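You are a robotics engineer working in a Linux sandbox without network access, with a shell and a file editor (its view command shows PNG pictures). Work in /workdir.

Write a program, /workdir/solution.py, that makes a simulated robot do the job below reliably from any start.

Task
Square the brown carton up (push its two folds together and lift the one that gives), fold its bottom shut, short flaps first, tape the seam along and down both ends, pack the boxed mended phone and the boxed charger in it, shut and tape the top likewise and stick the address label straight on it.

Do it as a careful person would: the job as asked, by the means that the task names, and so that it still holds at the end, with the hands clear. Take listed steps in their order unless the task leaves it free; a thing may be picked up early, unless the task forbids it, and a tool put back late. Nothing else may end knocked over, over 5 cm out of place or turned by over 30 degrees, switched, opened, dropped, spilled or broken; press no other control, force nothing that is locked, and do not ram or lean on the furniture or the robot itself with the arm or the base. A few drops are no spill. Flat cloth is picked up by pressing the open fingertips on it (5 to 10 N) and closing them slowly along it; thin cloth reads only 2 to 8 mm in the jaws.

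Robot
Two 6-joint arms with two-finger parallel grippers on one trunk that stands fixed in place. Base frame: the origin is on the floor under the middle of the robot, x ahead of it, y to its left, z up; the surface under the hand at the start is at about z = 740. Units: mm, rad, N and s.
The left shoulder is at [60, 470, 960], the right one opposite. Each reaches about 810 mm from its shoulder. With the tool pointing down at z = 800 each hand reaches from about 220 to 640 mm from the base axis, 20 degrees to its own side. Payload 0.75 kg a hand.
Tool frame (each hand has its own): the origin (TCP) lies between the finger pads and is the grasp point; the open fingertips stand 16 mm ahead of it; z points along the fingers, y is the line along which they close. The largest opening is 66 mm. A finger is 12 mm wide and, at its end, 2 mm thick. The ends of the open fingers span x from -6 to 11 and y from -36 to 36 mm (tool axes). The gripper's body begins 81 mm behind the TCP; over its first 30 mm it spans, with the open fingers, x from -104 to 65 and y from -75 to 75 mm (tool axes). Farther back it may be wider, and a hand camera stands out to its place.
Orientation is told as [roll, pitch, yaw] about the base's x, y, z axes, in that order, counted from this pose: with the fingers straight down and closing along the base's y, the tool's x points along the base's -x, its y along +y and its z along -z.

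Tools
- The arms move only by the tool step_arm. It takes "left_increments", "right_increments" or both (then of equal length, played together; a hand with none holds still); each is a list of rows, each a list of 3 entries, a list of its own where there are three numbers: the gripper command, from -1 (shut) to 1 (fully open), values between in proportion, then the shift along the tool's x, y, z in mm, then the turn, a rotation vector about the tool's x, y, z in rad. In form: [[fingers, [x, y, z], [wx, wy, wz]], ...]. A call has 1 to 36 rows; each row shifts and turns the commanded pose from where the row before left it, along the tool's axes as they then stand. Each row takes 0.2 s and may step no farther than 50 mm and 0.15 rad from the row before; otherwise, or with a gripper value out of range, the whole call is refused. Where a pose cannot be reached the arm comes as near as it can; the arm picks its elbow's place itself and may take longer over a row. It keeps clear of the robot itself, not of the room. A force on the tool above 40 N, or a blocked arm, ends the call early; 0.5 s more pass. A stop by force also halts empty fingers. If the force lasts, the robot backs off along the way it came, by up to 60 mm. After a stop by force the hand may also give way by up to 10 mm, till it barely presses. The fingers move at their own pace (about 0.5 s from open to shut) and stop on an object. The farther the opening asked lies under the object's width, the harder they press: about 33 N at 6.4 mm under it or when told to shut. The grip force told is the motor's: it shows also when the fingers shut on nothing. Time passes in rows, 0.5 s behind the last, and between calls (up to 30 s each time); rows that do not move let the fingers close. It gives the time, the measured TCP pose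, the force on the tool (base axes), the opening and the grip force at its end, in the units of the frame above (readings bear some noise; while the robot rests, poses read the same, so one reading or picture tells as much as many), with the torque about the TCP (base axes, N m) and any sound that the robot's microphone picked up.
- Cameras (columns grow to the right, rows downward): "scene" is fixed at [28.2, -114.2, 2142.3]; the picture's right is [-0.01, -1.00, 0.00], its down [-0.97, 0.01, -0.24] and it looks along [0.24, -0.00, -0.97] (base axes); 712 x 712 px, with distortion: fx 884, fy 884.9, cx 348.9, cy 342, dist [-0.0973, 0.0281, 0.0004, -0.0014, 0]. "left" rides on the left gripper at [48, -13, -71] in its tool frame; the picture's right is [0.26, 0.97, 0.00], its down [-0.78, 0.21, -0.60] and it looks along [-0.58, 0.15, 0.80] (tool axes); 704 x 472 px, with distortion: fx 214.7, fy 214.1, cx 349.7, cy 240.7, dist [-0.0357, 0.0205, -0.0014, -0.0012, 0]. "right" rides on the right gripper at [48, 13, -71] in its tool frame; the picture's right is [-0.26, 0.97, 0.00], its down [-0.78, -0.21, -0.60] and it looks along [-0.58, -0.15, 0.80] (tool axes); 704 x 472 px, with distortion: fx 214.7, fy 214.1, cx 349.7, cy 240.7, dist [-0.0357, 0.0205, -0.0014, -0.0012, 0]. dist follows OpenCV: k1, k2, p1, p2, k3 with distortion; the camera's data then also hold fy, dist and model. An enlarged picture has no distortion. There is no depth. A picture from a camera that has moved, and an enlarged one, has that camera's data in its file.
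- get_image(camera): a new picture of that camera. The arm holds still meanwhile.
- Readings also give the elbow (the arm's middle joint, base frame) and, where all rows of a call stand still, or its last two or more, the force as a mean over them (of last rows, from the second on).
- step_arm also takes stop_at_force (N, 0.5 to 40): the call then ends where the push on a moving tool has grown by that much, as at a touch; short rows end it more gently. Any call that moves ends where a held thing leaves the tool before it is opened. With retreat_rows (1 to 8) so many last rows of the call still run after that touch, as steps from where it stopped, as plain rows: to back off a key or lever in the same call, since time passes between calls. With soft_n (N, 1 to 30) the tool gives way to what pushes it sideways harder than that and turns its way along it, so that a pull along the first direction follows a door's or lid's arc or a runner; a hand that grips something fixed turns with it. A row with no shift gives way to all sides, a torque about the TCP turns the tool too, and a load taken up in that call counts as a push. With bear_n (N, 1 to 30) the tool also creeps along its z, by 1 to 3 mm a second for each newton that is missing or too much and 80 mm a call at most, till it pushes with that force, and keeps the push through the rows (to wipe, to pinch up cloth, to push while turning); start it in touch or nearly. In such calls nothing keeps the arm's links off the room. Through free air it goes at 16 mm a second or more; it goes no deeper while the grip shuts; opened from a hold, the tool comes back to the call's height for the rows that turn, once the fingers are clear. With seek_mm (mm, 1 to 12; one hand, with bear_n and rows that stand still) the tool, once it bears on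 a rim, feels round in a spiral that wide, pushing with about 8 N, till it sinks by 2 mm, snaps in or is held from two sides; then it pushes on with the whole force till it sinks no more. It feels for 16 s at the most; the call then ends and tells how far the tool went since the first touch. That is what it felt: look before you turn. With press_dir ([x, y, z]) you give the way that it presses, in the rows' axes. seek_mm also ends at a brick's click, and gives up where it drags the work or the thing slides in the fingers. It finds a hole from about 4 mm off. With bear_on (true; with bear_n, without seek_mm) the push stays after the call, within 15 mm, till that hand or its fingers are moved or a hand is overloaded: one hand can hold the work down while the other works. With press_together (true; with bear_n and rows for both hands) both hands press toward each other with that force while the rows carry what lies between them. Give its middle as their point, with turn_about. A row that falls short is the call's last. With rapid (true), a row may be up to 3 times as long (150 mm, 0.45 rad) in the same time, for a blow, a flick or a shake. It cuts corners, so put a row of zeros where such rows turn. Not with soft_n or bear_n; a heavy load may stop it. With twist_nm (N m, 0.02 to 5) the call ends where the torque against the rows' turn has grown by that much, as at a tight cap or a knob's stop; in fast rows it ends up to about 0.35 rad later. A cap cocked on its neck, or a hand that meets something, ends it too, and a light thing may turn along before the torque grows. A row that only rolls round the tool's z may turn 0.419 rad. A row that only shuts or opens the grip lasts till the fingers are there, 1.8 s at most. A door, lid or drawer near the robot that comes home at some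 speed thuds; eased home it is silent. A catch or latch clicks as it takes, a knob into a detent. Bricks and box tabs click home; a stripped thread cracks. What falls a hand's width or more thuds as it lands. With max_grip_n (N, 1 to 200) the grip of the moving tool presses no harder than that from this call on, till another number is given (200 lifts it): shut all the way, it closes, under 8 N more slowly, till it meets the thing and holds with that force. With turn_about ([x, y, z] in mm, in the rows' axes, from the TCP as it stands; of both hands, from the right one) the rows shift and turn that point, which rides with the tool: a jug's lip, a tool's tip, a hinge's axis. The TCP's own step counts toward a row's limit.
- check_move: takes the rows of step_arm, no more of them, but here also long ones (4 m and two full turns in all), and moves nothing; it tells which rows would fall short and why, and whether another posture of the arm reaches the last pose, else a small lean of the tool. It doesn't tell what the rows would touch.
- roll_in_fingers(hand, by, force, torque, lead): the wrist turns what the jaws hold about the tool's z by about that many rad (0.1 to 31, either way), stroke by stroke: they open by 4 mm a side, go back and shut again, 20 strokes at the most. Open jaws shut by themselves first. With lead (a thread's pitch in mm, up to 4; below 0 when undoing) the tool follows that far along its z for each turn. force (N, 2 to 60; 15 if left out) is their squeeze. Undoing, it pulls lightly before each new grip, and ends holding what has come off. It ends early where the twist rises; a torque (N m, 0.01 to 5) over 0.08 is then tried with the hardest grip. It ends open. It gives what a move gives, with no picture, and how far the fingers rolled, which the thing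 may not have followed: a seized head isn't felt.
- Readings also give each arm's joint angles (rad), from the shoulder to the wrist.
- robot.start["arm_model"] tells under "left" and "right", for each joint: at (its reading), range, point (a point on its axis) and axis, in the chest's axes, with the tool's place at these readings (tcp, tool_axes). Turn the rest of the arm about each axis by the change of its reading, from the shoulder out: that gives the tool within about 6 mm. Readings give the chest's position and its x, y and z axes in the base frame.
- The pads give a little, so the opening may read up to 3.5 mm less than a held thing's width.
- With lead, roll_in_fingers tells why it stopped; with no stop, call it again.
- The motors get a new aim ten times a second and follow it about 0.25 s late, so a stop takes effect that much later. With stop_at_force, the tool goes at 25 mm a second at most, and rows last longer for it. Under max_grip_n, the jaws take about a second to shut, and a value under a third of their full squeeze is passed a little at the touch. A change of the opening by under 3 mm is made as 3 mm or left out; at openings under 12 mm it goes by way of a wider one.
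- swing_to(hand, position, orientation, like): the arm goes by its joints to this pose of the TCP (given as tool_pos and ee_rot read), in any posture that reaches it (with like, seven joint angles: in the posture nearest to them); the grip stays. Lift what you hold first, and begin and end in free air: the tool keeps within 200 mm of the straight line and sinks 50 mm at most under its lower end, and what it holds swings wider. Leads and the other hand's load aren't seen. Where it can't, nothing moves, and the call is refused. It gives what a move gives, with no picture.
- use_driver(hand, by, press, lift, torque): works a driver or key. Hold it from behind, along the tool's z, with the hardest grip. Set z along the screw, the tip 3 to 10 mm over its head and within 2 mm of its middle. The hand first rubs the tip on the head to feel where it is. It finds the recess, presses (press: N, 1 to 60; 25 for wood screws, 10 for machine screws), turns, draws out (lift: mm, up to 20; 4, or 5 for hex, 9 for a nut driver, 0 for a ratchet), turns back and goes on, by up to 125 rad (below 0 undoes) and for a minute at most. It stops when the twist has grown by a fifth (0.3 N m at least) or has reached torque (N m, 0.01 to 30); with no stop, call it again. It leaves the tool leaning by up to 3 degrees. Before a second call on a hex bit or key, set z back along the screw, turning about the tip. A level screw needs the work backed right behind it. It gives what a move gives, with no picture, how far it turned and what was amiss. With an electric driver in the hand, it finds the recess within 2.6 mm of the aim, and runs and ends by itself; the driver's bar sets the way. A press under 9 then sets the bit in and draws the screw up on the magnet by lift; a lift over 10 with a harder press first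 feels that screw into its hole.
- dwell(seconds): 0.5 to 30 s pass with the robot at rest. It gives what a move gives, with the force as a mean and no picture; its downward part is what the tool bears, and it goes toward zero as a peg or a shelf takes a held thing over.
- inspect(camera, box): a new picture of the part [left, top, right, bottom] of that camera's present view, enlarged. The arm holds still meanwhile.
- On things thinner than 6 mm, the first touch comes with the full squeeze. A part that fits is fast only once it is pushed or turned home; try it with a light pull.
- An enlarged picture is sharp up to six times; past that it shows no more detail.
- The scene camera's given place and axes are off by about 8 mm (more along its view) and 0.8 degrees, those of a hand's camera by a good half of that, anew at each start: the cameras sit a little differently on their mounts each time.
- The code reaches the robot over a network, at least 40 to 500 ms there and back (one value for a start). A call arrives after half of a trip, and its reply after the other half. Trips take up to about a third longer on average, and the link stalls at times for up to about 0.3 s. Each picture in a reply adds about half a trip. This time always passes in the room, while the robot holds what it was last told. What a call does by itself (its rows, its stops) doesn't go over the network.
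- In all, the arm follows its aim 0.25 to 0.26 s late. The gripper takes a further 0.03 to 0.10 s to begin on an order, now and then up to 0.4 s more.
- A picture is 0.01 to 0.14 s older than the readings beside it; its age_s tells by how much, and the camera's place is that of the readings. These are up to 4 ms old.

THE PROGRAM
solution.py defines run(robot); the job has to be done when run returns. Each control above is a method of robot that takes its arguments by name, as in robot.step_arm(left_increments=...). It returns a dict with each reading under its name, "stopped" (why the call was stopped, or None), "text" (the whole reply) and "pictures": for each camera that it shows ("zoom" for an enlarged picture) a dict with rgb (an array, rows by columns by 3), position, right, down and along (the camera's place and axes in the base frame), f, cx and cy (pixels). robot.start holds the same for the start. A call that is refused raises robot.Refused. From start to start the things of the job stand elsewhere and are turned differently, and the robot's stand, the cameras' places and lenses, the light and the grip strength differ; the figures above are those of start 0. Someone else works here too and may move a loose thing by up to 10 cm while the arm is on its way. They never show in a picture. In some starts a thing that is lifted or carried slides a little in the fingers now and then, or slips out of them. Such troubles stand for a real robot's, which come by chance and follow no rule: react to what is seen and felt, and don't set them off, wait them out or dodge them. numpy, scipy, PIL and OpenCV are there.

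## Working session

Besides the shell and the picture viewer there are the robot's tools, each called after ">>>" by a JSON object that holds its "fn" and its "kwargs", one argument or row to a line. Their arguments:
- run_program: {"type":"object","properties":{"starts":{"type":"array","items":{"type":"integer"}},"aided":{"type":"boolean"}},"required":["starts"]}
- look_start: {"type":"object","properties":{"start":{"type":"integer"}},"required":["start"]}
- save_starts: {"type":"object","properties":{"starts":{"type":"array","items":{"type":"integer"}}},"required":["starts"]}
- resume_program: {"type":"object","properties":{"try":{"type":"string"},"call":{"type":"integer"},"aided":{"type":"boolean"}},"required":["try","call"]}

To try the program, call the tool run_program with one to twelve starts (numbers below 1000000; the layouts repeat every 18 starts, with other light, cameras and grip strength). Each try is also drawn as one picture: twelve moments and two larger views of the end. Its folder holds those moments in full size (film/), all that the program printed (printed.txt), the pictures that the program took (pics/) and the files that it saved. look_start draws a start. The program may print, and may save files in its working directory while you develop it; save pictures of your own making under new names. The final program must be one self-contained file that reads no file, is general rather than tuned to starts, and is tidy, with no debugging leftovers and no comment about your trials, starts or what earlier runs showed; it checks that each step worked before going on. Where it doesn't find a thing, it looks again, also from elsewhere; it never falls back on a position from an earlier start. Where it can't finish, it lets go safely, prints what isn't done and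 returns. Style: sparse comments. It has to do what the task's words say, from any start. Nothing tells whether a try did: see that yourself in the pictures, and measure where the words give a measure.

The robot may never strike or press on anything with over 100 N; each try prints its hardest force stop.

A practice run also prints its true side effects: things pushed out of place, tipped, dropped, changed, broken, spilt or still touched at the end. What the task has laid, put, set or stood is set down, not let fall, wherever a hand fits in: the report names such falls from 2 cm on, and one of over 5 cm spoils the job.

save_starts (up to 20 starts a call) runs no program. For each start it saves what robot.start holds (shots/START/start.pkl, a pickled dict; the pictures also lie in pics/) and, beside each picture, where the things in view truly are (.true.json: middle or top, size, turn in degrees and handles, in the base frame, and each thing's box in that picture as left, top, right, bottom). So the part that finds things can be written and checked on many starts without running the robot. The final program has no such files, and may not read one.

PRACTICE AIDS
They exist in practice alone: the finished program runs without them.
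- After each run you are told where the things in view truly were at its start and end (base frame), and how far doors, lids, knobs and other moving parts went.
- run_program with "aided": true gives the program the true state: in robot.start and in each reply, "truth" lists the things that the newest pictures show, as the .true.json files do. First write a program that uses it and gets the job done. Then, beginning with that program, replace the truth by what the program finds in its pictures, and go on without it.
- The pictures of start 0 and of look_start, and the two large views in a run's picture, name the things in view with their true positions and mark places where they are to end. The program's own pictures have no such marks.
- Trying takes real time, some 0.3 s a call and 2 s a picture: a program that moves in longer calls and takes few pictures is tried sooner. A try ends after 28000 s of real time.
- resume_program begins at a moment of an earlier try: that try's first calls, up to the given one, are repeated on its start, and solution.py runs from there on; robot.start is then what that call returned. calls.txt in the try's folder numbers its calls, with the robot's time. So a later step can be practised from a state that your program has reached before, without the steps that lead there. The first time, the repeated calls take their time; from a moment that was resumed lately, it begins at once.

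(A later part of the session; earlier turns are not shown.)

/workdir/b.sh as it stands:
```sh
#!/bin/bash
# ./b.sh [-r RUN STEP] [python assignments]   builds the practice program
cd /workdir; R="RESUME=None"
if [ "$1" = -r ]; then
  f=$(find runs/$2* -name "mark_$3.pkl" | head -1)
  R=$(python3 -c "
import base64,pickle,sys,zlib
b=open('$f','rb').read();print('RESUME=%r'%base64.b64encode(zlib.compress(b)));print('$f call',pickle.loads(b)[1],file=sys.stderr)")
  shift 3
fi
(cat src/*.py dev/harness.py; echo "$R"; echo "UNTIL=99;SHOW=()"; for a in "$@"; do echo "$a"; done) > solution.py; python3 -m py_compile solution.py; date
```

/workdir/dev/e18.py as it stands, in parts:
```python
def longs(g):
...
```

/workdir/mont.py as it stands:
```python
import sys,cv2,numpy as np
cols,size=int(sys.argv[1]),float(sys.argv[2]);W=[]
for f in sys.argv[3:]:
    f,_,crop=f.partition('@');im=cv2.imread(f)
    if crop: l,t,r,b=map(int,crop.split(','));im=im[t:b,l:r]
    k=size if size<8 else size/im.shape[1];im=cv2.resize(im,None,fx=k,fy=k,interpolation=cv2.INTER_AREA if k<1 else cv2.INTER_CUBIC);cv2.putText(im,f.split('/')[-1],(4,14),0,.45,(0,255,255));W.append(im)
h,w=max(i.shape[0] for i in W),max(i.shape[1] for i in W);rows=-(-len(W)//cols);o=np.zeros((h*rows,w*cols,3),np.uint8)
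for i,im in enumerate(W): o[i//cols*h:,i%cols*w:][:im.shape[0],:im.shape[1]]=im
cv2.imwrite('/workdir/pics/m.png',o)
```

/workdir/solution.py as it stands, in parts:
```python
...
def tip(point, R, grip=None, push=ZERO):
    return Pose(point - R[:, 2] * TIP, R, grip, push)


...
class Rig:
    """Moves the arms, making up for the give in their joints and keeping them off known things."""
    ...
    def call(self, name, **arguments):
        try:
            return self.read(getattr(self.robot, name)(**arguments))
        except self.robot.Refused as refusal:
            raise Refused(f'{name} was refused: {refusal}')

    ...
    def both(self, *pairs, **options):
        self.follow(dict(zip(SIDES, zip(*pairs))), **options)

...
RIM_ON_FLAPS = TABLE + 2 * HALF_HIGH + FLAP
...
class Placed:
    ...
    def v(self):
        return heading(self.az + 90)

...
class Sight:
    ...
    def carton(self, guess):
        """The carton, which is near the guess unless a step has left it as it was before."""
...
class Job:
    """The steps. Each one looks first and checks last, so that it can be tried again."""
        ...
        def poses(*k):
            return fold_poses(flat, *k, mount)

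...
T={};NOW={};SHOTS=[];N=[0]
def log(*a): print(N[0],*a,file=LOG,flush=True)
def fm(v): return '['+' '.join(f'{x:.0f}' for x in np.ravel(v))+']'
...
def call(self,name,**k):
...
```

```bash
cd /workdir; awk '/STEP 5/,0' runs/091_start26/log.txt | cut -c1-200 | grep -vE "^[0-9]+ step .* t[0-9]+ [lr]\[[^]]*\] e[^l]*$" | head -90
```

```text
194 ==== STEP 5 turn it for taping
195 SEE carton S(360,-111,-93) z916 s[94 100] l[-0 1] k2.3 sc0.61 err[-2 -0 -0] true k2.6 0.7s
199 SEE confirm carton[63] 0.1s
209 SEE carton S(383,-148,1) z916 s[92 93] l[0 0] k2.5 sc0.69 err[-3 1 0] true k2.6 0.8s
209 DONE S(383,-148,1) z916 s[92 93] l[0 0] k2.5
209 ==== STEP 6 fold the long bottom flaps
210 SEE carton S(383,-149,1) z916 s[92 94] l[1 -0] k2.4 sc0.68 err[-3 0 0] true k2.6 0.8s
216 SEE confirm carton[67] 0.1s
225 dwel 0 t572 l[386 -108 938] e[4 1 13] F[-3 12 14] Ty0.14 g0.0 r[389 -190 935] e[6 -2 9] F[0 -9 14] Ty0.24 g0.0  
249 SEE carton S(360,-254,2) z916 s[93 92] l[55 56] k2.9 sc0.41 err[-4 46 1] WRONG STATE true th87.4 16.9s
249 DONE S(360,-254,2) z916 s[93 92] l[55 56] k2.9
249 ==== STEP 7 tape the bottom
252 SEE gun [390 -569 769] 10 n1 t0 sc0.66 true[394 -571 769] 10 tilt0 0.1s
265 SEE carton S(361,-254,2) z916 s[93 92] l[55 57] k3.0 sc0.41 err[-3 46 1] WRONG STATE true th87.4 6.9s
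274 SEE confirm carton[31] 0.1s
274 FAILED the carton may have been moved confirm:1682<g:2490<carry:2043<settle:1974<tape:2266<<lambda>:1768<step:2513
283 SEE gun [390 -569 769] 10 n1 t0 sc0.66 true[394 -571 769] 10 tilt0 0.1s
298 SEE carton S(361,-254,2) z916 s[93 92] l[54 56] k3.0 sc0.37 err[-3 46 1] WRONG STATE true th87.4 12.6s
306 SEE confirm carton[] 0.0s
332 SEE carton S(338,-186,-84) z916 s[93 93] l[55 56] k3.5 sc0.48 err[-34 14 -85] WRONG STATE true th87.5 12.4s
332 FAILED the left arm cannot reach [ 458. -173.  940.] reach:238<enter:482<enter_both:489<carry:2042<settle:1974<tape:2266<<lambda>:1768<step:2513
336 SEE gun [390 -569 769] 10 n1 t0 sc0.65 true[394 -571 769] 10 tilt0 0.1s
349 SEE carton S(356,-154,2) z916 s[94 94] l[55 57] k4.6 sc0.52 err[-16 46 1] WRONG STATE true th87.5 7.0s
353 SEE confirm carton[22] 0.1s
353 FAILED the carton may have been moved confirm:1682<g:2490<lay_tape:2277<tape:2266<<lambda>:1768<step:2513
357 SEE gun [390 -569 769] 10 n1 t0 sc0.67 true[394 -571 769] 10 tilt0 0.1s
370 SEE carton S(362,-154,2) z916 s[93 93] l[55 56] k4.4 sc0.52 err[-10 46 1] WRONG STATE true th87.5 12.5s
374 SEE confirm carton[21] 0.1s
374 FAILED the carton may have been moved confirm:1682<g:2490<lay_tape:2277<tape:2266<<lambda>:1768<step:2513
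```

```bash
cd /workdir && awk '/STEP 6/,/STEP 7/' runs/091_start6/log.txt | cut -c1-200 | grep -E "SEE|FAILED|STEP| l\[.* r\["
```

```text
206 ==== STEP 6 fold the long bottom flaps
207 SEE carton S(386,-151,2) z916 s[96 95] l[-1 -1] k2.4 sc0.66 err[-2 -2 -0] true k2.6 0.8s
213 SEE confirm carton[65] 0.1s
214 step 6 t479 l[383 -47 974] e[1 -1 -1] F[-6 6 -2] Ty-0.05 g0.0 r[390 -252 916] e[1 -0 -0] F[-4 -2 0] Ty0.08 g0.0  
215 step 13 t482 l[402 -90 969] e[18 11 10] F[-7 25 6] Ty0.03 g0.0 r[397 -257 908] e[9 -15 -8] F[-2 -18 1] Ty0.08 g0.0  
216 step 6 t484 l[382 -21 973] e[1 -0 -1] F[5 -6 0] Ty0.07 g0.0 r[389 -287 918] e[-1 0 2] F[5 1 -3] Ty-0.06 g0.0  
217 step 5 t486 l[383 -51 916] e[0 0 -1] F[-5 6 -0] Ty-0.07 g0.0 r[390 -258 974] e[1 -1 -0] F[-4 -1 -1] Ty0.08 g0.0  
218 step 13 t489 l[384 -58 915] e[2 3 -2] F[-6 12 0] Ty0.01 g0.0 r[394 -209 959] e[7 -7 0] F[-0 -9 5] Ty0.10 g0.0  
219 step 6 t491 l[383 -15 917] e[1 0 0] F[6 -6 -2] Ty0.07 g0.0 r[390 -283 975] e[-0 -1 1] F[5 1 -1] Ty-0.06 g0.0  
220 step 3 t493 l[382 -54 977] e[-0 -0 0] F[-4 7 -2] Ty-0.06 g0.0 r[391 -249 976] e[2 -1 -1] F[-4 -1 -1] Ty0.09 g0.0  
221 step 20 t497 l[386 -112 928] e[2 -1 3] F[1 0 3] Ty0.07 g0.0 r[388 -190 929] e[1 1 4] F[2 -0 6] Ty0.16 g0.0  
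222 dwel 0 t518 l[386 -113 928] e[2 -2 3] F[1 0 6] Ty0.03 g0.0 r[387 -190 926] e[-0 1 1] F[1 -1 4] Ty0.07 g0.0  
223 step 11 t521 l[385 -72 1029] e[2 -0 0] F[-0 0 -3] Ty-0.06 g0.0 r[388 -232 1031] e[0 -1 3] F[0 0 -4] Ty-0.10 g0.0  
230 SEE carton S(381,-205,-0) z916 s[92 90] l[51 5] k1.3 sc0.58 err[-4 -1 -0] true k2.3 5.3s
230 FAILED a long flap did not fold fold_longs:2116<<lambda>:1767<step:2513
231 SEE carton S(382,-205,-0) z916 s[94 93] l[51 7] k1.8 sc0.62 err[-3 -1 -0] true k2.3 0.9s
240 SEE confirm carton[62] 0.1s
241 step 4 t562 l[381 -100 899] e[-2 -0 -0] F[-5 4 2] Ty-0.01 g43.2 r[381 -311 902] e[-0 -0 2] F[4 -0 -2] Ty0.04 g42.5  
242 step 4 t564 l[388 -111 900] e[6 5 0] F[-7 19 5] Ty0.13 g43.5 r[384 -300 902] e[3 -5 2] F[5 -14 0] Ty0.10 g42.8  
243 step 5 t565 l[378 -55 907] e[6 5 -5] F[4 1 -3] Ty-0.01 g43.2 r[381 -245 909] e[3 -5 -3] F[-3 -8 1] Ty-0.03 g42.5  
244 step 7 t568 l[371 -45 898] e[-0 -0 -1] F[5 -5 -4] Ty-0.05 g43.2 r[377 -256 901] e[-2 -0 1] F[3 1 -2] Ty-0.07 g42.5  
245 step 4 t569 l[371 -30 939] e[-0 -1 -1] F[5 -5 -3] Ty0.06 g43.2 r[379 -271 940] e[-0 -0 0] F[-1 -0 -4] Ty0.01 g42.5  
252 SEE carton S(379,-149,2) z916 s[94 93] l[50 7] k2.2 sc0.63 err[-2 -0 -0] true k2.6 0.9s
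259 SEE confirm carton[64] 0.1s
260 step 6 t603 l[376 -51 977] e[-0 -1 1] F[-5 6 0] Ty-0.03 g0.0 r[383 -249 916] e[2 0 -0] F[-5 -2 1] Ty0.04 g0.0  
261 step 13 t606 l[386 -94 964] e[9 4 5] F[-6 15 2] Ty0.11 g0.0 r[385 -242 915] e[4 -3 -2] F[-2 -6 2] Ty0.11 g0.0  
262 step 6 t608 l[376 -19 974] e[1 -1 -1] F[5 -7 -0] Ty0.06 g0.0 r[381 -285 916] e[-1 -1 -0] F[4 1 -1] Ty-0.10 g0.0  
263 step 3 t610 l[375 -51 977] e[-0 0 0] F[-5 6 -2] Ty-0.08 g0.0 r[383 -245 978] e[2 1 1] F[-0 -1 -3] Ty-0.08 g0.0  
264 step 20 t614 l[382 -113 949] e[5 -5 25] F[3 -3 12] Ty0.17 g0.0 r[381 -186 932] e[2 2 7] F[2 0 11] Ty0.10 g0.0  
265 dwel 0 t635 l[381 -112 943] e[4 -4 18] F[1 0 9] Ty0.06 g0.0 r[381 -186 932] e[2 3 7] F[0 -0 11] Ty0.09 g0.0  
266 step 11 t638 l[377 -69 1028] e[1 0 -1] F[0 -0 -2] Ty-0.08 g0.0 r[381 -230 1030] e[1 -2 1] F[-1 0 -4] Ty-0.04 g0.0  
273 SEE carton S(378,-170,1) z916 s[94 95] l[54 38] k1.5 sc0.66 err[-2 -1 -1] true k2.0 5.3s
273 ==== STEP 7 tape the bottom
```

```bash
cd /workdir && awk '/STEP 6/,/STEP 7/' runs/091_start26/log.txt | cut -c1-200 | grep -E "SEE|FAILED|STEP| l\[.* r\["; echo; for r in runs/08[147]* runs/091*; do echo -n "$(basename $r): "; awk '/fold the long/{f=1} /tape the/{f=0} f' $r/log.txt | grep -E "step 13 |dwel|SEE carton" | sed -E 's/.*step 13 .* l\[[^]]*\] e(\[[^]]*\]).* r\[[^]]*\] e(\[[^]]*\]).*/\1\2/; s/.*dwel.* l\[[^]]*\] e\[[^ ]* [^ ]* ([^]]*)\].* r\[[^]]*\] e\[[^ ]* [^ ]* ([^]]*)\].*/D\1,\2/; s/.*SEE carton S\([0-9]*,([-0-9]*).* s(\[[^]]*\]) l(\[[^]]*\]).*/ <y\1 s\2 l\3>/' | tr '\n' ' ' | cut -c1-420; echo; done
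```

```text
209 ==== STEP 6 fold the long bottom flaps
210 SEE carton S(383,-149,1) z916 s[92 94] l[1 -0] k2.4 sc0.68 err[-3 0 0] true k2.6 0.8s
216 SEE confirm carton[67] 0.1s
217 step 6 t532 l[380 -45 973] e[0 -0 -1] F[-6 7 -2] Ty-0.07 g0.0 r[385 -249 917] e[-0 0 1] F[-5 -2 0] Ty0.06 g0.0  
218 step 13 t535 l[401 -85 967] e[19 13 8] F[-5 24 7] Ty0.21 g0.0 r[390 -252 910] e[6 -13 -7] F[-2 -18 0] Ty0.12 g0.0  
219 step 6 t537 l[382 -18 972] e[2 0 -2] F[5 -7 0] Ty0.05 g0.0 r[384 -285 914] e[-1 -1 -2] F[6 2 -2] Ty-0.04 g0.0  
220 step 6 t539 l[383 -49 928] e[2 -1 12] F[-4 8 6] Ty0.00 g0.0 r[386 -252 975] e[1 1 0] F[-4 -1 0] Ty0.09 g0.0  
221 step 13 t543 l[383 -59 928] e[3 -1 12] F[-3 10 9] Ty0.09 g0.0 r[390 -205 960] e[7 -6 1] F[-2 -10 5] Ty0.03 g0.0  
222 step 6 t545 l[383 -16 925] e[4 -3 9] F[6 -5 2] Ty0.13 g0.0 r[385 -279 975] e[0 0 0] F[6 1 -1] Ty-0.10 g0.0  
223 step 3 t546 l[378 -50 976] e[-3 1 -2] F[-4 7 -3] Ty-0.08 g0.0 r[386 -246 977] e[1 0 0] F[-5 -3 -1] Ty0.07 g0.0  
224 step 20 t551 l[385 -109 939] e[4 0 13] F[0 7 15] Ty0.19 g0.0 r[389 -189 937] e[6 -0 12] F[1 -8 15] Ty0.35 g0.0  
225 dwel 0 t572 l[386 -108 938] e[4 1 13] F[-3 12 14] Ty0.14 g0.0 r[389 -190 935] e[6 -2 9] F[0 -9 14] Ty0.24 g0.0  
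226 step 11 t575 l[382 -69 1027] e[1 -0 -2] F[-1 1 -3] Ty-0.05 g0.0 r[384 -228 1028] e[-0 0 -1] F[1 1 -4] Ty-0.11 g0.0  
249 SEE carton S(360,-254,2) z916 s[93 92] l[55 56] k2.9 sc0.41 err[-4 46 1] WRONG STATE true th87.4 16.9s
249 ==== STEP 7 tape the bottom

081_start1:  <y-149 s[95 94] l[-1 -0]> [12 6 7][3 -5 -1] [2 3 0][8 -7 2] D6,7  <y-147 s[95 95] l[54 53]>  <y-154 s[94 92] l[-22 -16]> [9 5 6][2 -1 -1] D6,7 468 step 13 t1091 r[222 -568 1144] e[0 -0 4] F[2 -1 1] Ty-0.09 g0.0    <y-153 s[94 94] l[53 53]> 

081_start13:  <y-139 s[95 95] l[-0 -0]> [11 6 5][3 -3 -1] [2 2 -1][6 -7 2] D6,5 218 step 13 t474 r[222 -567 1138] e[1 1 1] F[2 -2 3] Ty-0.17 g0.0    <y-140 s[94 93] l[53 54]>  <y-156 s[62 94] l[-17 -17]> [9 5 5][2 -1 -1] [0 1 1][4 -5 1] D7,5 489 step 13 t1007 r[220 -568 1138] e[-1 -0 1] F[2 -1 3] Ty-0.15 g0.0    <y-156 s[95 95] l[54 53]> 

081_start14:  <y-143 s[95 93] l[-1 -0]> 212 step 13 t523 r[391 -280 982] e[1 -1 -1] F[-4 -1 -1] Ty0.11 g0.0   [11 7 5][3 -5 -2] [2 3 -1][8 -8 1] D6,9 227 step 13 t583 r[215 -580 1142] e[-0 -2 -1] F[2 -1 4] Ty-0.16 g0.0    <y-144 s[96 94] l[53 53]>  <y-158 s[94 93] l[-23 -17]> [7 4 4][2 -1 -1] D6,9  <y-156 s[95 94] l[53 53]> 

081_start15:  <y-155 s[94 92] l[0 -0]> [16 12 6][3 -3 -1] [13 14 -12][10 -12 5] D5,4 218 step 13 t519 r[224 -566 1136] e[0 -1 -1] F[2 -2 3] Ty-0.15 g0.0    <y-148 s[92 93] l[54 54]>  <y-159 s[93 94] l[-20 -17]> [8 5 4][2 -1 -2] D6,4 485 step 13 t1088 r[224 -565 1138] e[0 -0 0] F[2 -1 2] Ty-0.13 g0.0    <y-157 s[91 94] l[53 53]> 

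081_start16: 
081_start7:  <y-149 s[95 94] l[-1 -0]> [12 7 5][3 -3 -0] [2 3 -1][7 -7 2] D6,7  <y-149 s[96 94] l[53 53]>  <y-158 s[86 92] l[-19 -17]> [10 6 4][2 -1 -0] [1 1 -1][3 -5 1] D7,7 471 step 13 t973 r[225 -567 1142] e[-0 2 -0] F[3 -2 1] Ty-0.12 g0.0    <y-158 s[89 94] l[53 52]> 

084_start12:  <y-150 s[97 98] l[-1 0]> [11 7 5][4 -4 -1] [2 1 -1][7 -7 2] D6,4  <y-152 s[94 95] l[53 53]>  <y-155 s[82 92] l[-19 -17]> [8 6 5][1 -0 -0] [-0 0 0][5 -4 1] D6,3 528 step 13 t1075 r[226 -563 1137] e[1 0 -0] F[3 -1 4] Ty-0.14 g0.0    <y-156 s[82 93] l[53 52]> 

084_start14:  <y-157 s[95 93] l[-1 -1]> 212 step 13 t528 r[389 -294 980] e[-2 -1 -3] F[-4 -1 -1] Ty0.11 g0.0   [12 8 5][3 -5 -2] [2 3 -1][7 -8 1] D6,10 227 step 13 t588 r[214 -580 1144] e[-2 -1 -0] F[3 0 3] Ty-0.15 g0.0    <y-158 s[96 94] l[53 53]>  <y-158 s[95 94] l[-20 -17]> [6 3 4][1 -1 -2] D6,10  <y-157 s[94 93] l[53 53]> 

084_start15:  <y-163 s[93 92] l[-0 1]> [13 8 6][3 -4 -1] [5 3 -2][8 -8 2] D6,4  <y-165 s[94 93] l[53 53]>  <y-158 s[86 94] l[-19 -16]> [9 5 4][1 -0 -1] [-0 1 -1][4 -5 2] D6,4 480 step 13 t1082 r[223 -567 1140] e[-1 -2 2] F[2 -2 3] Ty-0.15 g0.0    <y-157 s[82 95] l[54 53]> 

084_start16:  <y-141 s[97 95] l[1 -1]> [9 4 5][3 -4 -1] [1 2 -1][6 -6 2] D6,4  <y-141 s[96 97] l[53 54]>  <y-157 s[92 93] l[-19 -16]> [8 5 4][1 -1 -1] [0 -0 -0][5 -5 1] D9,4 522 step 13 t1187 r[228 -566 1140] e[-2 2 -0] F[2 -1 0] Ty-0.15 g0.0    <y-155 s[94 95] l[54 50]> 

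084_start2:  <y-136 s[95 93] l[-1 -0]> [12 7 5][3 -4 -1] [1 1 -1][7 -7 2] D5,6 220 step 13 t498 r[226 -560 1140] e[1 -1 -0] F[3 -1 4] Ty-0.13 g0.0    <y-137 s[94 92] l[54 52]>  <y-160 s[94 95] l[-17 -17]> [8 5 5][1 -1 -1] [-0 1 -1][5 -5 1] D7,6 527 step 13 t1092 r[227 -559 1144] e[1 -0 4] F[3 -0 2] Ty-0.17 g0.0    <y-160 s[94 92] l[53 51]> 

084_start4:  <y-154 s[96 96] l[-0 -0]> [11 6 7][4 -5 -3] [2 1 -1][7 -7 0] D6,4  <y-155 s[93 92] l[53 53]>  <y-157 s[94 96] l[-19 -17]> [8 4 5][1 -1 -1] [-1 1 -1][4 -5 2] D9,4 476 step 13 t993 r[229 -565 1138] e[-1 1 -2] F[2 0 4] Ty-0.14 g0.0    <y-156 s[94 95] l[53 51]> 

087_start0:  <y-142 s[97 96] l[-1 -0]> 184 step 13 t386 r[389 -279 984] e[2 -0 1] F[-4 -1 -0] Ty0.06 g0.0   [10 5 4][3 -4 -1] [0 1 -1][6 -7 2] D6,9 199 step 13 t440 r[224 -574 1147] e[-4 1 1] F[2 -1 2] Ty-0.11 g0.0    <y-141 s[95 93] l[54 53]>  <y-150 s[93 93] l[-18 -18]> [7 4 5][1 -2 -1] [-1 0 -1][5 -6 1] D5,9  <y-149 s[95 94] l[54 53]> 

087_start10:  <y-149 s[95 93] l[-1 -0]> 204 step 13 t425 r[385 -286 982] e[-1 -1 -1] F[-1 -1 1] Ty0.09 g0.0   [12 6 6][3 -3 -1] [3 2 -1][7 -7 2] D5,9  <y-147 s[94 93] l[53 53]>  <y-137 s[94 93] l[-22 -18]> [5 3 3][2 -0 -0] D6,8  <y-135 s[94 92] l[53 52]> 

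087_start17:  <y-151 s[95 111] l[1 -0]> 209 step 13 t505 r[394 -288 985] e[1 -1 2] F[-5 -1 -0] Ty0.11 g0.0   [12 9 6][3 -4 -1] [3 4 -2][8 -9 3] D5,7  <y-152 s[95 102] l[53 53]>  <y-157 s[95 95] l[-20 -17]> [7 5 3][2 -1 -0] D5,7  <y-157 s[94 94] l[53 53]> 

087_start3:  <y-166 s[96 94] l[-0 -0]> [14 8 5][3 -3 -1] [13 13 -10][10 -14 4] D6,4  <y-157 s[92 93] l[53 53]>  <y-157 s[91 96] l[-18 -16]> [8 5 4][2 -1 -1] [-0 0 -1][5 -5 2] D7,4 490 step 13 t1085 r[227 -569 1137] e[-1 1 -4] F[1 -0 -1] Ty-0.16 g0.0    <y-156 s[82 96] l[53 53]> 

087_start5:  <y-141 s[95 95] l[-1 -0]> [10 7 5][3 -4 -1] [-0 2 -1][7 -7 1] D6,6 201 step 13 t446 r[221 -574 1140] e[0 -1 1] F[2 -0 2] Ty-0.16 g0.0    <y-140 s[95 96] l[53 53]>  <y-158 s[94 94] l[-18 -17]> [7 5 5][1 -1 -1] [-0 1 -1][4 -5 1] D6,6 512 step 13 t1045 r[221 -572 1141] e[0 1 1] F[2 -1 4] Ty-0.16 g0.0    <y-157 s[94 94] l[54 53]> 

087_start6: 
087_start8: 
091_start18:  <y-140 s[95 94] l[-1 -0]> 213 step 13 t477 r[388 -279 983] e[1 -3 0] F[-3 -1 0] Ty0.10 g0.0   [9 5 4][3 -4 -1] [0 2 -1][6 -7 -0] D6,6 228 step 13 t530 r[227 -574 1145] e[-0 3 1] F[2 -2 3] Ty-0.13 g0.0    <y-140 s[95 95] l[54 53]>  <y-158 s[94 94] l[-17 -15]> [8 5 4][1 -2 -2] [-0 1 -1][5 -7 -0] D6,6  <y-157 s[90 94] l[54 53]> 

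091_start19:  <y-154 s[96 95] l[-1 -1]> [12 6 6][3 -4 -1] [1 1 1][7 -6 3] D5,7  <y-154 s[94 93] l[54 53]>  <y-157 s[83 93] l[-21 -17]> [7 6 7][2 -1 -1] D8,7 481 step 13 t1001 r[218 -568 1144] e[-3 -1 4] F[3 -1 2] Ty-0.12 g0.0    <y-157 s[86 95] l[54 50]> 

091_start24:  <y-153 s[96 95] l[0 -0]> [13 6 5][3 -6 -2] [2 3 -0][8 -6 1] D5,7  <y-150 s[96 94] l[54 53]>  <y-160 s[94 94] l[-22 -16]> [8 5 5][2 -0 -2] D9,7 473 step 13 t1020 r[223 -562 1144] e[1 0 5] F[1 -1 2] Ty-0.10 g0.0    <y-160 s[94 94] l[54 50]> 

091_start26:  <y-149 s[92 94] l[1 -0]> [19 13 8][6 -13 -7] [3 -1 12][7 -6 1] D13,9 242 step 13 t616 l[377 263 1009] e[1 -2 0] F[-5 3 -2] Ty0.16 g65.8    <y-254 s[93 92] l[55 56]> 

091_start6:  <y-151 s[96 95] l[-1 -1]> [18 11 10][9 -15 -8] [2 3 -2][7 -7 0] D3,1  <y-205 s[92 90] l[51 5]>  <y-205 s[94 93] l[51 7]>  <y-149 s[94 93] l[50 7]> [9 4 5][4 -3 -2] D18,7  <y-170 s[94 95] l[54 38]>  <y-157 s[95 95] l[-23 -16]> [8 4 5][2 -1 -0] D8,7 548 step 13 t1220 r[222 -563 1144] e[0 0 5] F[2 -0 1] Ty-0.13 g0.0    <y-156 s[93 95] l[54 51]> 

091_start8:  <y-153 s[92 93] l[0 1]> [11 6 5][5 -4 -1] [1 3 -2][7 -6 2] D5,5  <y-154 s[91 95] l[53 53]>  <y-148 s[91 93] l[-20 -15]> [7 4 2][2 -1 -1] D6,5  <y-146 s[94 97] l[53 53]> 
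```

```bash
cd /workdir && ls runs/091_start26/film runs/091_start6/film | tr '\n' ' '; ls runs/091_start26/pics | grep png | tr '\n' ' ' | cut -c1-1500; grep -E "^(19[0-9]|20[0-9]) " runs/091_start26/log.txt | cut -c1-170; grep -E "^(19[0-9]|20[0-6]) " runs/091_start6/log.txt | cut -c1-170
```

```text
runs/091_start26/film: 00_0s.png 01_36s.png 02_78s.png 03_106s.png 04_172s.png 05_236s.png 06_380s.png 07_551s.png 08_639s.png 09_746s.png 10_874s.png 11_925s.png  runs/091_start6/film: 00_0s.png 01_52s.png 02_102s.png 03_154s.png 04_247s.png 05_497s.png 06_595s.png 07_803s.png 08_875s.png 09_1052s.png 10_1441s.png 11_1468s.png 000_left.png 000_right.png 000_scene.png 003_zoom.png 004_zoom.png 007_left.png 008_right.png 011_left.png 012_right.png 015_left.png 016_right.png 019_left.png 020_right.png 023_left.png 024_right.png 027_left.png 028_right.png 031_left.png 032_right.png 034_left.png 035_right.png 041_scene.png 042_zoom.png 043_scene.png 044_zoom.png 045_zoom.png 046_scene.png 047_zoom.png 048_zoom.png 049_scene.png 050_zoom.png 051_zoom.png 052_scene.png 053_zoom.png 055_zoom.png 056_scene.png 057_zoom.png 058_zoom.png 059_scene.png 060_zoom.png 061_scene.png 062_zoom.png 064_scene.png 065_zoom.png 069_zoom.png 078_left.png 086_zoom.png 087_zoom.png 091_zoom.png 092_left.png 097_zoom.png 098_zoom.png 109_left.png 116_zoom.png 117_scene.png 118_zoom.png 119_zoom.png 127_zoom.png 137_zoom.png 144_zoom.png 175_zoom.png 176_zoom.png 188_zoom.png 204_zoom.png 205_zoom.png 212_zoom.png 229_zoom.png 230_zoom.png 235_zoom.png 245_zoom.png 246_zoom.png 253_zoom.png 270_zoom.png 271_scene.png 272_zoom.png 276_right.png 277_zoom.png 283_left.png 284_zoom.png 288_left.png 289_zoom.png 292_zoom.png 293_zoom.png 294_scene.png 295_zoom.png 298_right.png 299_zoom.png 304_left.png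 305_zoom.png 315_zoom.png 324_zoom.png 325_zoom.png 326_scene.png 327_zoom.png 331_right.png 332_zoom.png 338_left.png 339_zoom.png 361_zoom.png 362_scene.png 363_zoom.png 367_right.png 368_zoom.png 374_left.png 375_zoom.png 379_zoom.png 380_zoom.png 381_scene.png 382_zoom.png 385_right.png 386_zoom.png 391_left.png 392_zoom.png 3
190 step 27 t477 l[228 568 1143] e[0 3 1] F[2 1 3] Ty-0.08 g0.0  
192 step 15 t482 r[225 -572 1139] e[1 0 -2] F[3 -1 4] Ty-0.15 g0.0  
194 SEE carton S(360,-111,-93) z916 s[94 99] l[-0 1] k2.5 sc0.62 err[-2 -1 -0] true k2.6 0.7s
194 DONE S(360,-111,-93) z916 s[94 99] l[-0 1] k2.5
194 ==== STEP 5 turn it for taping
195 SEE carton S(360,-111,-93) z916 s[94 100] l[-0 1] k2.3 sc0.61 err[-2 -0 -0] true k2.6 0.7s
196 step 1 t487 r[223 -571 1139] e[-1 1 -2] F[-2 1 -2] Ty-0.16 g33.0  
197 step 20 t492 r[281 -110 1042] e[-1 -4 -0] F[-5 -6 -3] Ty-0.05 g33.0  
199 SEE confirm carton[63] 0.1s
200 step 2 t495 r[283 -106 984] e[-0 1 2] F[0 1 3] Ty0.09 g33.0  
201 step 1 t497 r[283 -106 981] e[0 0 -1] F[-1 -1 6] Ty0.11 g2.4  
202 step 22 t502 r[378 -228 982] e[-0 -0 -1] F[-5 -3 -2] Ty-0.08 g2.6  
203 step 4 t504 r[392 -227 983] e[-1 0 -1] F[-6 -3 -2] Ty-0.04 g2.6  
204 step 4 t505 r[387 -226 981] e[0 1 -3] F[7 5 0] Ty0.13 g2.6  
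205 step 1 t507 r[386 -226 982] e[-0 1 -2] F[6 4 1] Ty0.16 g32.5  
206 step 3 t508 r[387 -226 1041] e[-0 1 -3] F[-0 -0 -2] Ty-0.08 g32.5  
207 step 15 t512 r[226 -574 1143] e[1 -2 2] F[1 -2 4] Ty0.11 g32.5  
209 SEE carton S(383,-148,1) z916 s[92 93] l[0 0] k2.5 sc0.69 err[-3 1 0] true k2.6 0.8s
209 DONE S(383,-148,1) z916 s[92 93] l[0 0] k2.5
209 ==== STEP 6 fold the long bottom flaps
191 SEE carton S(352,-112,-89) z916 s[100 96] l[1 -0] k2.8 sc0.57 err[-2 0 -0] true k2.6 0.8s
191 DONE S(352,-112,-89) z916 s[100 96] l[1 -0] k2.8
191 ==== STEP 5 turn it for taping
192 SEE carton S(354,-113,-89) z916 s[104 107] l[-0 1] k2.4 sc0.59 err[0 -1 -0] true k2.6 0.8s
193 step 1 t438 r[221 -562 1138] e[-1 1 -2] F[-2 -2 -1] Ty-0.02 g33.0  
194 step 19 t442 r[278 -114 1043] e[1 0 0] F[-3 -5 -3] Ty-0.07 g33.0  
196 SEE confirm carton[59] 0.1s
197 step 3 t445 r[278 -113 982] e[1 1 -1] F[-1 1 3] Ty0.12 g33.0  
198 step 1 t448 r[278 -113 980] e[1 1 -3] F[-2 -0 6] Ty0.13 g2.5  
199 step 22 t453 r[378 -226 982] e[0 1 -2] F[-4 -4 -3] Ty-0.11 g2.5  
200 step 4 t454 r[395 -227 982] e[1 -1 -2] F[-5 -3 -2] Ty-0.12 g2.5  
201 step 4 t456 r[388 -226 983] e[1 1 -0] F[6 4 1] Ty0.01 g2.5  
202 step 1 t457 r[387 -226 984] e[0 1 1] F[3 2 -1] Ty-0.05 g32.5  
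203 step 2 t458 r[386 -227 1044] e[-1 0 1] F[-1 -0 -3] Ty-0.04 g32.5  
204 step 15 t462 r[222 -561 1140] e[0 2 1] F[3 -1 3] Ty0.00 g32.5  
206 SEE carton S(386,-151,2) z916 s[96 96] l[-1 -1] k2.4 sc0.66 err[-2 -2 -0] true k2.6 0.8s
206 DONE S(386,-151,2) z916 s[96 96] l[-1 -1] k2.4
206 ==== STEP 6 fold the long bottom flaps
```

```bash
cd /workdir && python3 mont.py 2 0.9 runs/091_start26/pics/246_zoom.png runs/091_start26/pics/253_zoom.png runs/091_start26/film/07_551s.png runs/091_start26/pics/270_zoom.png
```

```text
(no output)
```

View /workdir/pics/m.png

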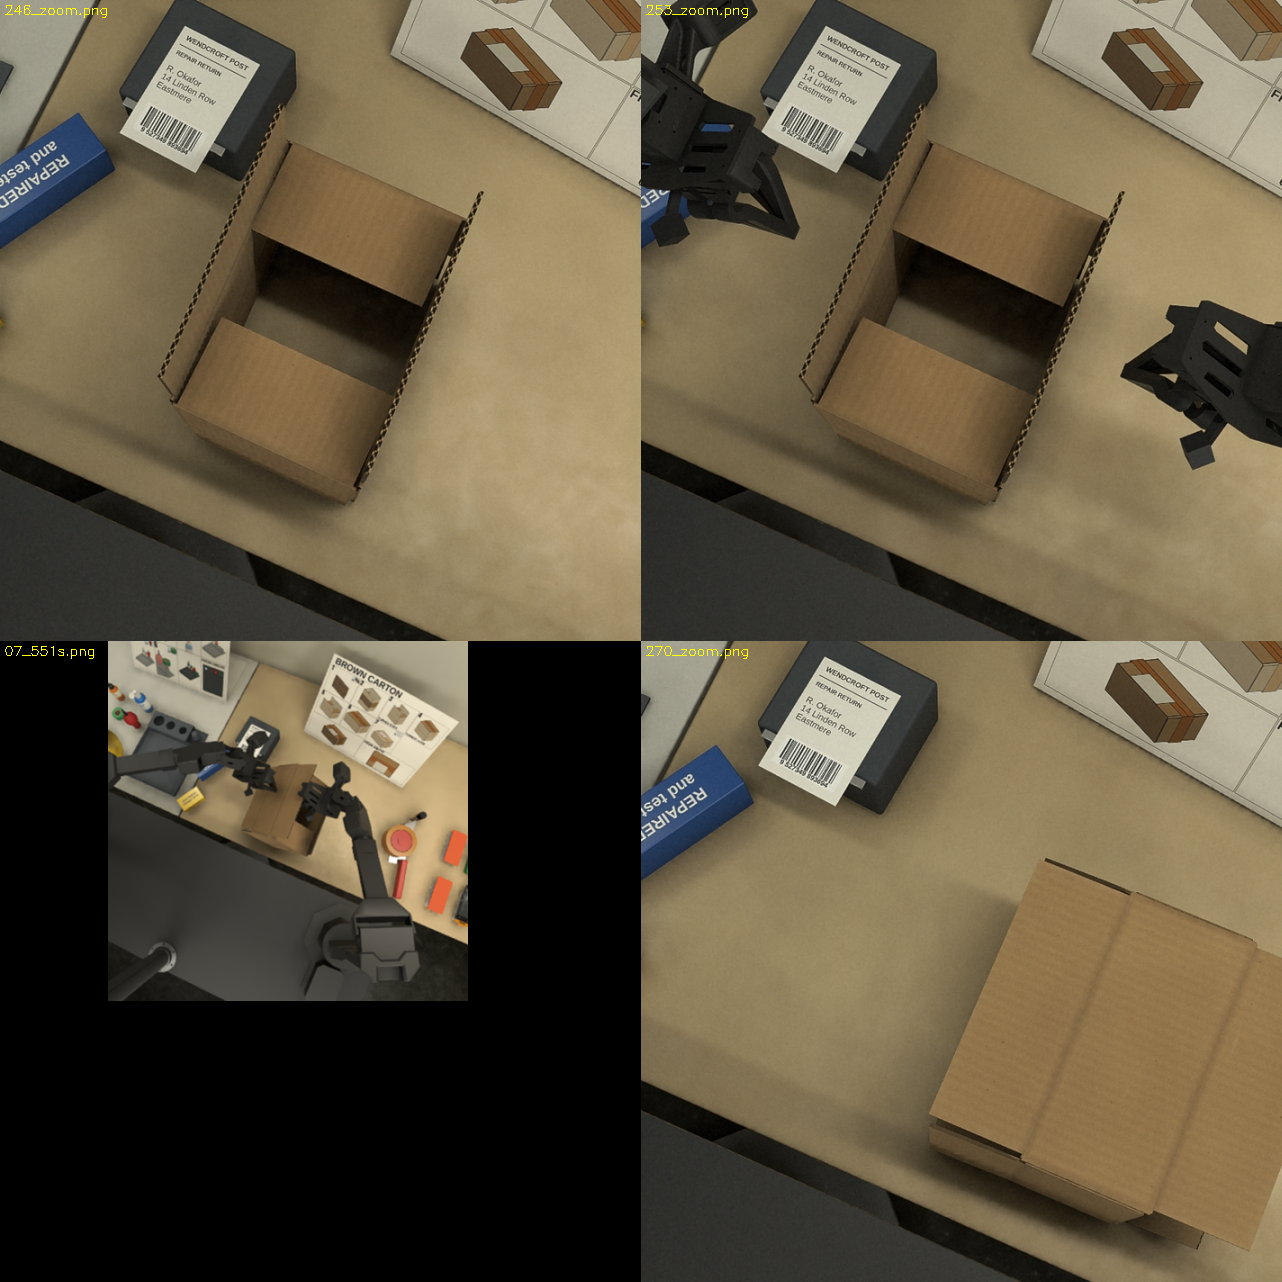

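```bash
cd /workdir && cat > dev/x11.py <<'EOF'


def state(rig,tag=''):
    rig.call('get_image',camera='scene');t=T['brown carton']
    log('TRUE',tag,fm(t['centre']),t['yaw'],'tilt',t['tilt'],' '.join(f"{k.replace(' flap','').replace('bottom','b').replace('top','t')}={v['now']:.0f}" for k,v in NOW.items() if 'now' in v))
def start_flaps(self, carton, poses, angles):
    def pair(k, angle, off, back):
        return [poses(carton, angle, 46, off)[i] if i == k else poses(carton, 0, -12, back)[i] for i in (0, 1)]
    for k, start in enumerate(angles):
        if start < 20:
            self.rig.both(pair(k, start, 30, 40), pair(k, start, 14, 10), step=20);state(self.rig)
            for angle in np.linspace(start, 55, 6):
                self.rig.both(pair(k, angle, 0, 0), step=6);state(self.rig,f'{k} {angle:.0f}')
            self.rig.both(pair(k, 20, 15, 15), pair(k, 0, 40, 45), step=15);state(self.rig)
    raise SystemExit
Job.start_flaps=start_flaps
EOF
./b.sh -r 091_start26 6 'UNTIL=7'; cat dev/x11.py >> solution.py
```

```text
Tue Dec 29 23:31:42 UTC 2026runs/091_start26/mark_6.pkl call 209
```

>>> {"fn": "resume_program", "kwargs": {
  "try": "091_start26",
  "call": 209,
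  "aided": true
}}

```text
start 26: the program ran to its end; ended at 564 s after 39 calls; force stops 0; side effects: none; picture: runs/092_start26/film.png
truly, at the start (base frame, mm): brown carton middle [353.0, -244.0, 742.0], turned -78.0 degrees; boxed mended phone middle [374.0, 82.0, 765.0], turned -164.0 degrees; brown carton inside top [310.0, -253.0, 818.0], turned -78.0 degrees; boxed charger middle [289.0, -34.0, 755.0], turned -26.0 degrees; address label middle [536.0, 42.0, 815.0], turned -95.0 degrees; brown carton back wall middle [384.0, -390.0, 751.0], turned to 178.0 degrees (shut 90.0, open 0.0); brown carton back bottom flap middle [297.0, -409.0, 751.0], turned to 0.0 degrees (shut 90.0, open 0.0); brown carton front bottom flap middle [266.0, -262.0, 742.0], turned to 0.0 degrees (shut 90.0, open 0.0); brown carton back top flap middle [471.0, -372.0, 751.0], turned to 0.0 degrees (shut 90.0, open 0.0); brown carton left wall middle [346.0, -209.0, 748.0], turned to 2.0 degrees (shut 90.0, open 0.0); brown carton left bottom flap middle [263.0, -227.0, 748.0], turned to 0.0 degrees (shut 90.0, open 0.0); brown carton front top flap middle [440.0, -225.0, 742.0], turned to 0.0 degrees (shut 90.0, open 0.0); label feeder middle [562.0, 40.0, 777.0], turned -95.0 degrees; brown carton left top flap middle [429.0, -192.0, 748.0], turned to 0.0 degrees (shut 90.0, open 0.0); red tape gun middle [394.0, -571.0, 769.0], turned 10.0 degrees; grey caddy middle [391.0, 340.0, 764.0], turned -90.0 degrees
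truly, at the end (base frame, mm): brown carton middle [378.0, -219.0, 866.0], turned 0.0 degrees; boxed mended phone middle [422.0, 151.0, 765.0], turned 150.0 degrees; brown carton inside top [377.0, -142.0, 911.0], turned 0.0 degrees; boxed charger middle [273.0, 168.0, 755.0], turned -30.0 degrees; address label middle [536.0, 42.0, 815.0], turned -95.0 degrees; brown carton back wall middle [384.0, -65.0, 866.0], turned to 92.6 degrees (shut 90.0, open 0.0); brown carton back bottom flap middle [384.0, -77.0, 953.0], turned to 18.2 degrees (shut 90.0, open 0.0); brown carton front bottom flap middle [378.0, -206.0, 953.0], turned to 20.2 degrees (shut 90.0, open 0.0); brown carton right bottom flap middle [454.0, -140.0, 912.0], turned to 92.5 degrees (shut 90.0, open 0.0); brown carton back top flap middle [384.0, -67.0, 778.0], turned to 2.0 degrees (shut 90.0, open 0.0); brown carton left bottom flap middle [307.0, -144.0, 911.0], turned to 94.0 degrees (shut 90.0, open 0.0); brown carton right wall middle [493.0, -142.0, 866.0], turned to 87.4 degrees (shut 90.0, open 0.0); brown carton left wall middle [269.0, -143.0, 866.0], turned to 87.4 degrees (shut 90.0, open 0.0); brown carton front top flap middle [378.0, -219.0, 778.0], turned to 0.5 degrees (shut 90.0, open 0.0); brown carton right top flap middle [493.0, -142.0, 782.0], turned to 0.0 degrees (shut 90.0, open 0.0); brown carton left top flap middle [269.0, -143.0, 782.0], turned to -0.0 degrees (shut 90.0, open 0.0)
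truly, parts that move: brown carton back wall turns from 90 (shut) to 0 (open) degrees: 178 at the start, 45 to 178 on the way, 92.6 at the end; brown carton back bottom flap turns from 90 (shut) to 0 (open) degrees: 0 at the start, 0 to 40.6 on the way, 18.2 at the end; brown carton front bottom flap turns from 90 (shut) to 0 (open) degrees: 0 at the start, -0.8 to 44 on the way, 20.2 at the end; brown carton back top flap turns from 90 (shut) to 0 (open) degrees: 0 at the start, -0.6 to 2.2 on the way, 2 at the end; brown carton left wall turns from 90 (shut) to 0 (open) degrees: 2 at the start, 2 to 135 on the way, 87.4 at the end; brown carton left bottom flap turns from 90 (shut) to 0 (open) degrees: 0 at the start, 0 to 154.6 on the way, 94 at the end; brown carton front top flap turns from 90 (shut) to 0 (open) degrees: 0 at the start, -0.9 to 2.2 on the way, 0.5 at the end; brown carton left top flap turns from 90 (shut) to 0 (open) degrees: 0 at the start, 0 to 0 on the way, -0 at the end
calls 248 cpu 1
```

```bash
cd /workdir && cut -c1-170 runs/092_start26/log.txt | tail -37
```

```text
210 SEE carton S(383,-149,1) z916 s[92 93] l[1 -0] k2.5 sc0.68 err[-4 1 0] true k2.6 0.8s
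211 step 24 t521 l[380 -12 985] e[0 1 1] F[-4 6 -1] Ty0.07 g0.0  
213 step 1 t524 r[224 -573 1139] e[0 -0 -2] F[2 1 2] Ty0.10 g0.0  
214 step 12 t527 r[383 -285 983] e[-2 -0 -0] F[2 0 3] Ty0.11 g0.0  
216 SEE confirm carton[68] 0.1s
217 step 6 t531 l[380 -44 973] e[0 -0 -2] F[-4 7 -1] Ty-0.03 g0.0 r[384 -250 918] e[-0 -0 1] F[-6 -2 2] Ty0.07 g0.0  
218 TRUE  [384 -226 866] 1.0 tilt 90 back b=0 front b=-0 back wall=93 left b=94 right b=93 front t=1 left wall=87 right wall=87 back t=0 left t=-0 right t=0
219 step 3 t533 l[381 -58 975] e[-0 -0 0] F[-6 7 -2] Ty-0.08 g0.0 r[384 -239 917] e[-0 0 1] F[-4 -3 0] Ty0.07 g0.0  
220 TRUE 0 -0 [384 -226 866] 1.0 tilt 90 back b=0 front b=-0 back wall=93 left b=94 right b=93 front t=1 left wall=87 right wall=87 left t=-0 right t=0 back t=0
221 step 2 t535 l[384 -65 974] e[3 2 -0] F[-5 10 0] Ty-0.03 g0.0 r[385 -239 917] e[1 0 0] F[-4 -4 1] Ty0.10 g0.0  
222 TRUE 0 11 [385 -226 866] 1.0 tilt 90 back b=5 front b=-0 back wall=93 left b=94 right b=93 front t=1 left wall=87 right wall=87 left t=-0 back t=0 right t=0
223 step 2 t537 l[387 -72 974] e[6 4 1] F[-6 14 1] Ty-0.05 g0.0 r[387 -241 916] e[2 -2 -0] F[-4 -7 2] Ty0.11 g0.0  
224 TRUE 0 22 [386 -227 866] 1.0 tilt 88 back b=11 front b=-0 back wall=93 left b=94 right b=93 front t=-1 left wall=87 right wall=87 back t=0 left t=-0 right t=0
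225 step 2 t539 l[391 -76 972] e[10 8 2] F[-5 17 1] Ty-0.04 g0.0 r[388 -243 916] e[3 -3 -1] F[-5 -10 3] Ty0.08 g0.0  
226 TRUE 0 33 [386 -228 866] 1.0 tilt 87 back b=15 front b=-0 back wall=93 left b=94 right b=93 front t=-1 left wall=87 right wall=87 back t=0 left t=-0 right t=0
227 step 2 t541 l[391 -84 969] e[10 7 4] F[-5 16 2] Ty0.01 g0.0 r[388 -243 916] e[4 -4 -1] F[-4 -8 2] Ty0.08 g0.0  
228 TRUE 0 44 [387 -229 866] 1.0 tilt 88 back b=27 front b=-0 back wall=92 right b=93 left b=94 front t=1 left wall=88 right wall=88 back t=0 left t=-0 right t=0
229 step 2 t543 l[392 -92 963] e[11 6 4] F[-3 15 2] Ty0.12 g0.0 r[388 -243 916] e[4 -4 -1] F[-4 -10 3] Ty0.06 g0.0  
230 TRUE 0 55 [387 -229 866] 1.0 tilt 88 back b=41 front b=-0 back wall=92 right b=93 left b=94 front t=1 left wall=88 right wall=88 back t=0 left t=-0 right t=0
231 step 6 t546 l[381 -20 976] e[2 -2 2] F[5 -7 -0] Ty0.08 g0.0 r[384 -286 915] e[-1 -1 -2] F[6 0 -2] Ty-0.09 g0.0  
232 TRUE  [384 -234 866] 2.0 tilt 90 front b=-0 back b=18 back wall=92 left b=94 front t=2 right b=92 left wall=88 right wall=88 back t=0 left t=-0 right t=0
233 step 6 t548 l[379 -48 915] e[-1 -0 -1] F[-5 5 0] Ty-0.06 g0.0 r[387 -251 974] e[2 2 -1] F[-6 -2 0] Ty0.06 g0.0  
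234 TRUE  [384 -234 866] 2.0 tilt 90 front b=-0 back b=18 back wall=92 right b=92 left b=94 back t=0 left wall=88 right wall=88 front t=2 left t=-0 right t=0
235 step 3 t550 l[380 -59 916] e[-1 -1 -0] F[-6 8 -0] Ty-0.06 g0.0 r[386 -238 975] e[2 0 0] F[-6 -3 -0] Ty0.09 g0.0  
236 TRUE 1 1 [383 -225 866] 1.0 tilt 90 front b=0 back b=18 back wall=92 right b=92 left b=94 back t=0 left wall=88 right wall=88 left t=-0 front t=1 right t=0
237 step 2 t552 l[380 -58 916] e[-0 -0 -1] F[-4 9 1] Ty-0.07 g0.0 r[388 -233 975] e[4 -2 0] F[-5 -7 0] Ty0.11 g0.0  
238 TRUE 1 11 [383 -225 867] 1.0 tilt 90 front b=6 back b=18 back wall=92 right b=92 left b=94 back t=0 left wall=88 right wall=88 front t=1 left t=-0 right t=0
239 step 2 t554 l[381 -58 916] e[1 0 -1] F[-5 11 2] Ty-0.07 g0.0 r[388 -225 974] e[4 -4 1] F[-5 -10 1] Ty0.12 g0.0  
240 TRUE 1 22 [384 -224 868] 1.0 tilt 91 front b=14 back b=18 back wall=92 right b=92 left b=94 back t=0 right wall=88 left wall=88 front t=1 left t=-0 right t=0
241 step 2 t556 l[382 -57 915] e[2 1 -1] F[-3 10 2] Ty-0.04 g0.0 r[389 -219 971] e[6 -6 2] F[-5 -10 3] Ty0.12 g0.0  
242 TRUE 1 33 [382 -224 869] 1.0 tilt 91 front b=22 back b=18 back wall=93 right b=92 left b=94 back t=0 right wall=87 left wall=87 front t=1 right t=0 left t=-0
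243 step 2 t558 l[383 -57 915] e[2 1 -1] F[-5 9 1] Ty-0.05 g0.0 r[389 -212 967] e[6 -6 2] F[-5 -10 2] Ty0.10 g0.0  
244 TRUE 1 44 [383 -223 867] 1.0 tilt 90 front b=32 back b=18 back wall=92 right b=92 left b=94 back t=2 right wall=88 left wall=88 front t=1 right t=0 left t=-0
245 step 2 t560 l[383 -57 915] e[2 1 -1] F[-4 10 2] Ty-0.04 g0.0 r[389 -205 961] e[6 -5 3] F[-3 -9 4] Ty0.12 g0.0  
246 TRUE 1 55 [382 -223 867] 1.0 tilt 90 front b=44 back b=18 back wall=93 right b=92 left b=94 back t=2 right wall=87 left wall=87 front t=1 right t=0 left t=-0
247 step 6 t563 l[380 -15 916] e[0 -2 -1] F[5 -6 -1] Ty0.00 g0.0 r[385 -280 973] e[-1 -0 -2] F[6 1 -0] Ty-0.13 g0.0  
248 TRUE  [378 -219 866] 0.0 tilt 90 back wall=93 back b=18 front b=20 right b=92 back t=2 left b=94 right wall=87 left wall=87 front t=0 right t=0 left t=-0
```

```bash
cd /workdir && python3 - <<'EOF'
import sys;sys.path.insert(0,'dev');from sub import sub
sub('''    def start_flaps(self, carton, poses, angles):
        """Bends in each flap that is still open, while the other hand keeps the carton from sliding."""
        def pair(k, angle, off, back):
            return [poses(carton, angle, 46, off)[i] if i == k else poses(carton, 0, -12, back)[i] for i in (0, 1)]

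        for k, start in enumerate(angles):
''','''    def start_flaps(self, carton, poses, angles, light=False):
        """Bends in each open flap while the other hand backs the wall, or the flap above it if the carton would tip."""
        def pair(k, angle, off, back):
            backing = (max(angles[1 - k], 20 * k) + 8, 18) if light else (0, -12)
            return [poses(carton, angle, 46, off)[i] if i == k else poses(carton, *backing, back)[i] for i in (0, 1)]

        for k, start in enumerate(angles):
''')
sub("self.start_flaps(carton, long_poses, carton.longs[::-1])","self.start_flaps(carton, long_poses, carton.longs[::-1], carton.level == RIM_ON_FLAPS)")
EOF
cat > dev/x11.py <<'EOF'


def state(rig,tag=''):
    rig.call('get_image',camera='scene');t=T['brown carton']
    log('TRUE',tag,fm(t['centre']),t['yaw'],'tilt',t['tilt'],' '.join(f"{k.replace(' bottom flap','')}={v['now']:.0f}" for k,v in NOW.items() if 'now' in v and 'bottom' in k))
_both=Rig.both
def both(self,*p,**o):
    _both(self,*p,**o)
    if len(p)>5 or o.get('step')==15: state(self)
Rig.both=both
EOF
./b.sh -r 091_start26 6 'UNTIL=7'; cat dev/x11.py >> solution.py
```

```text
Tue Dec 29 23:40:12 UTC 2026runs/091_start26/mark_6.pkl call 209
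```

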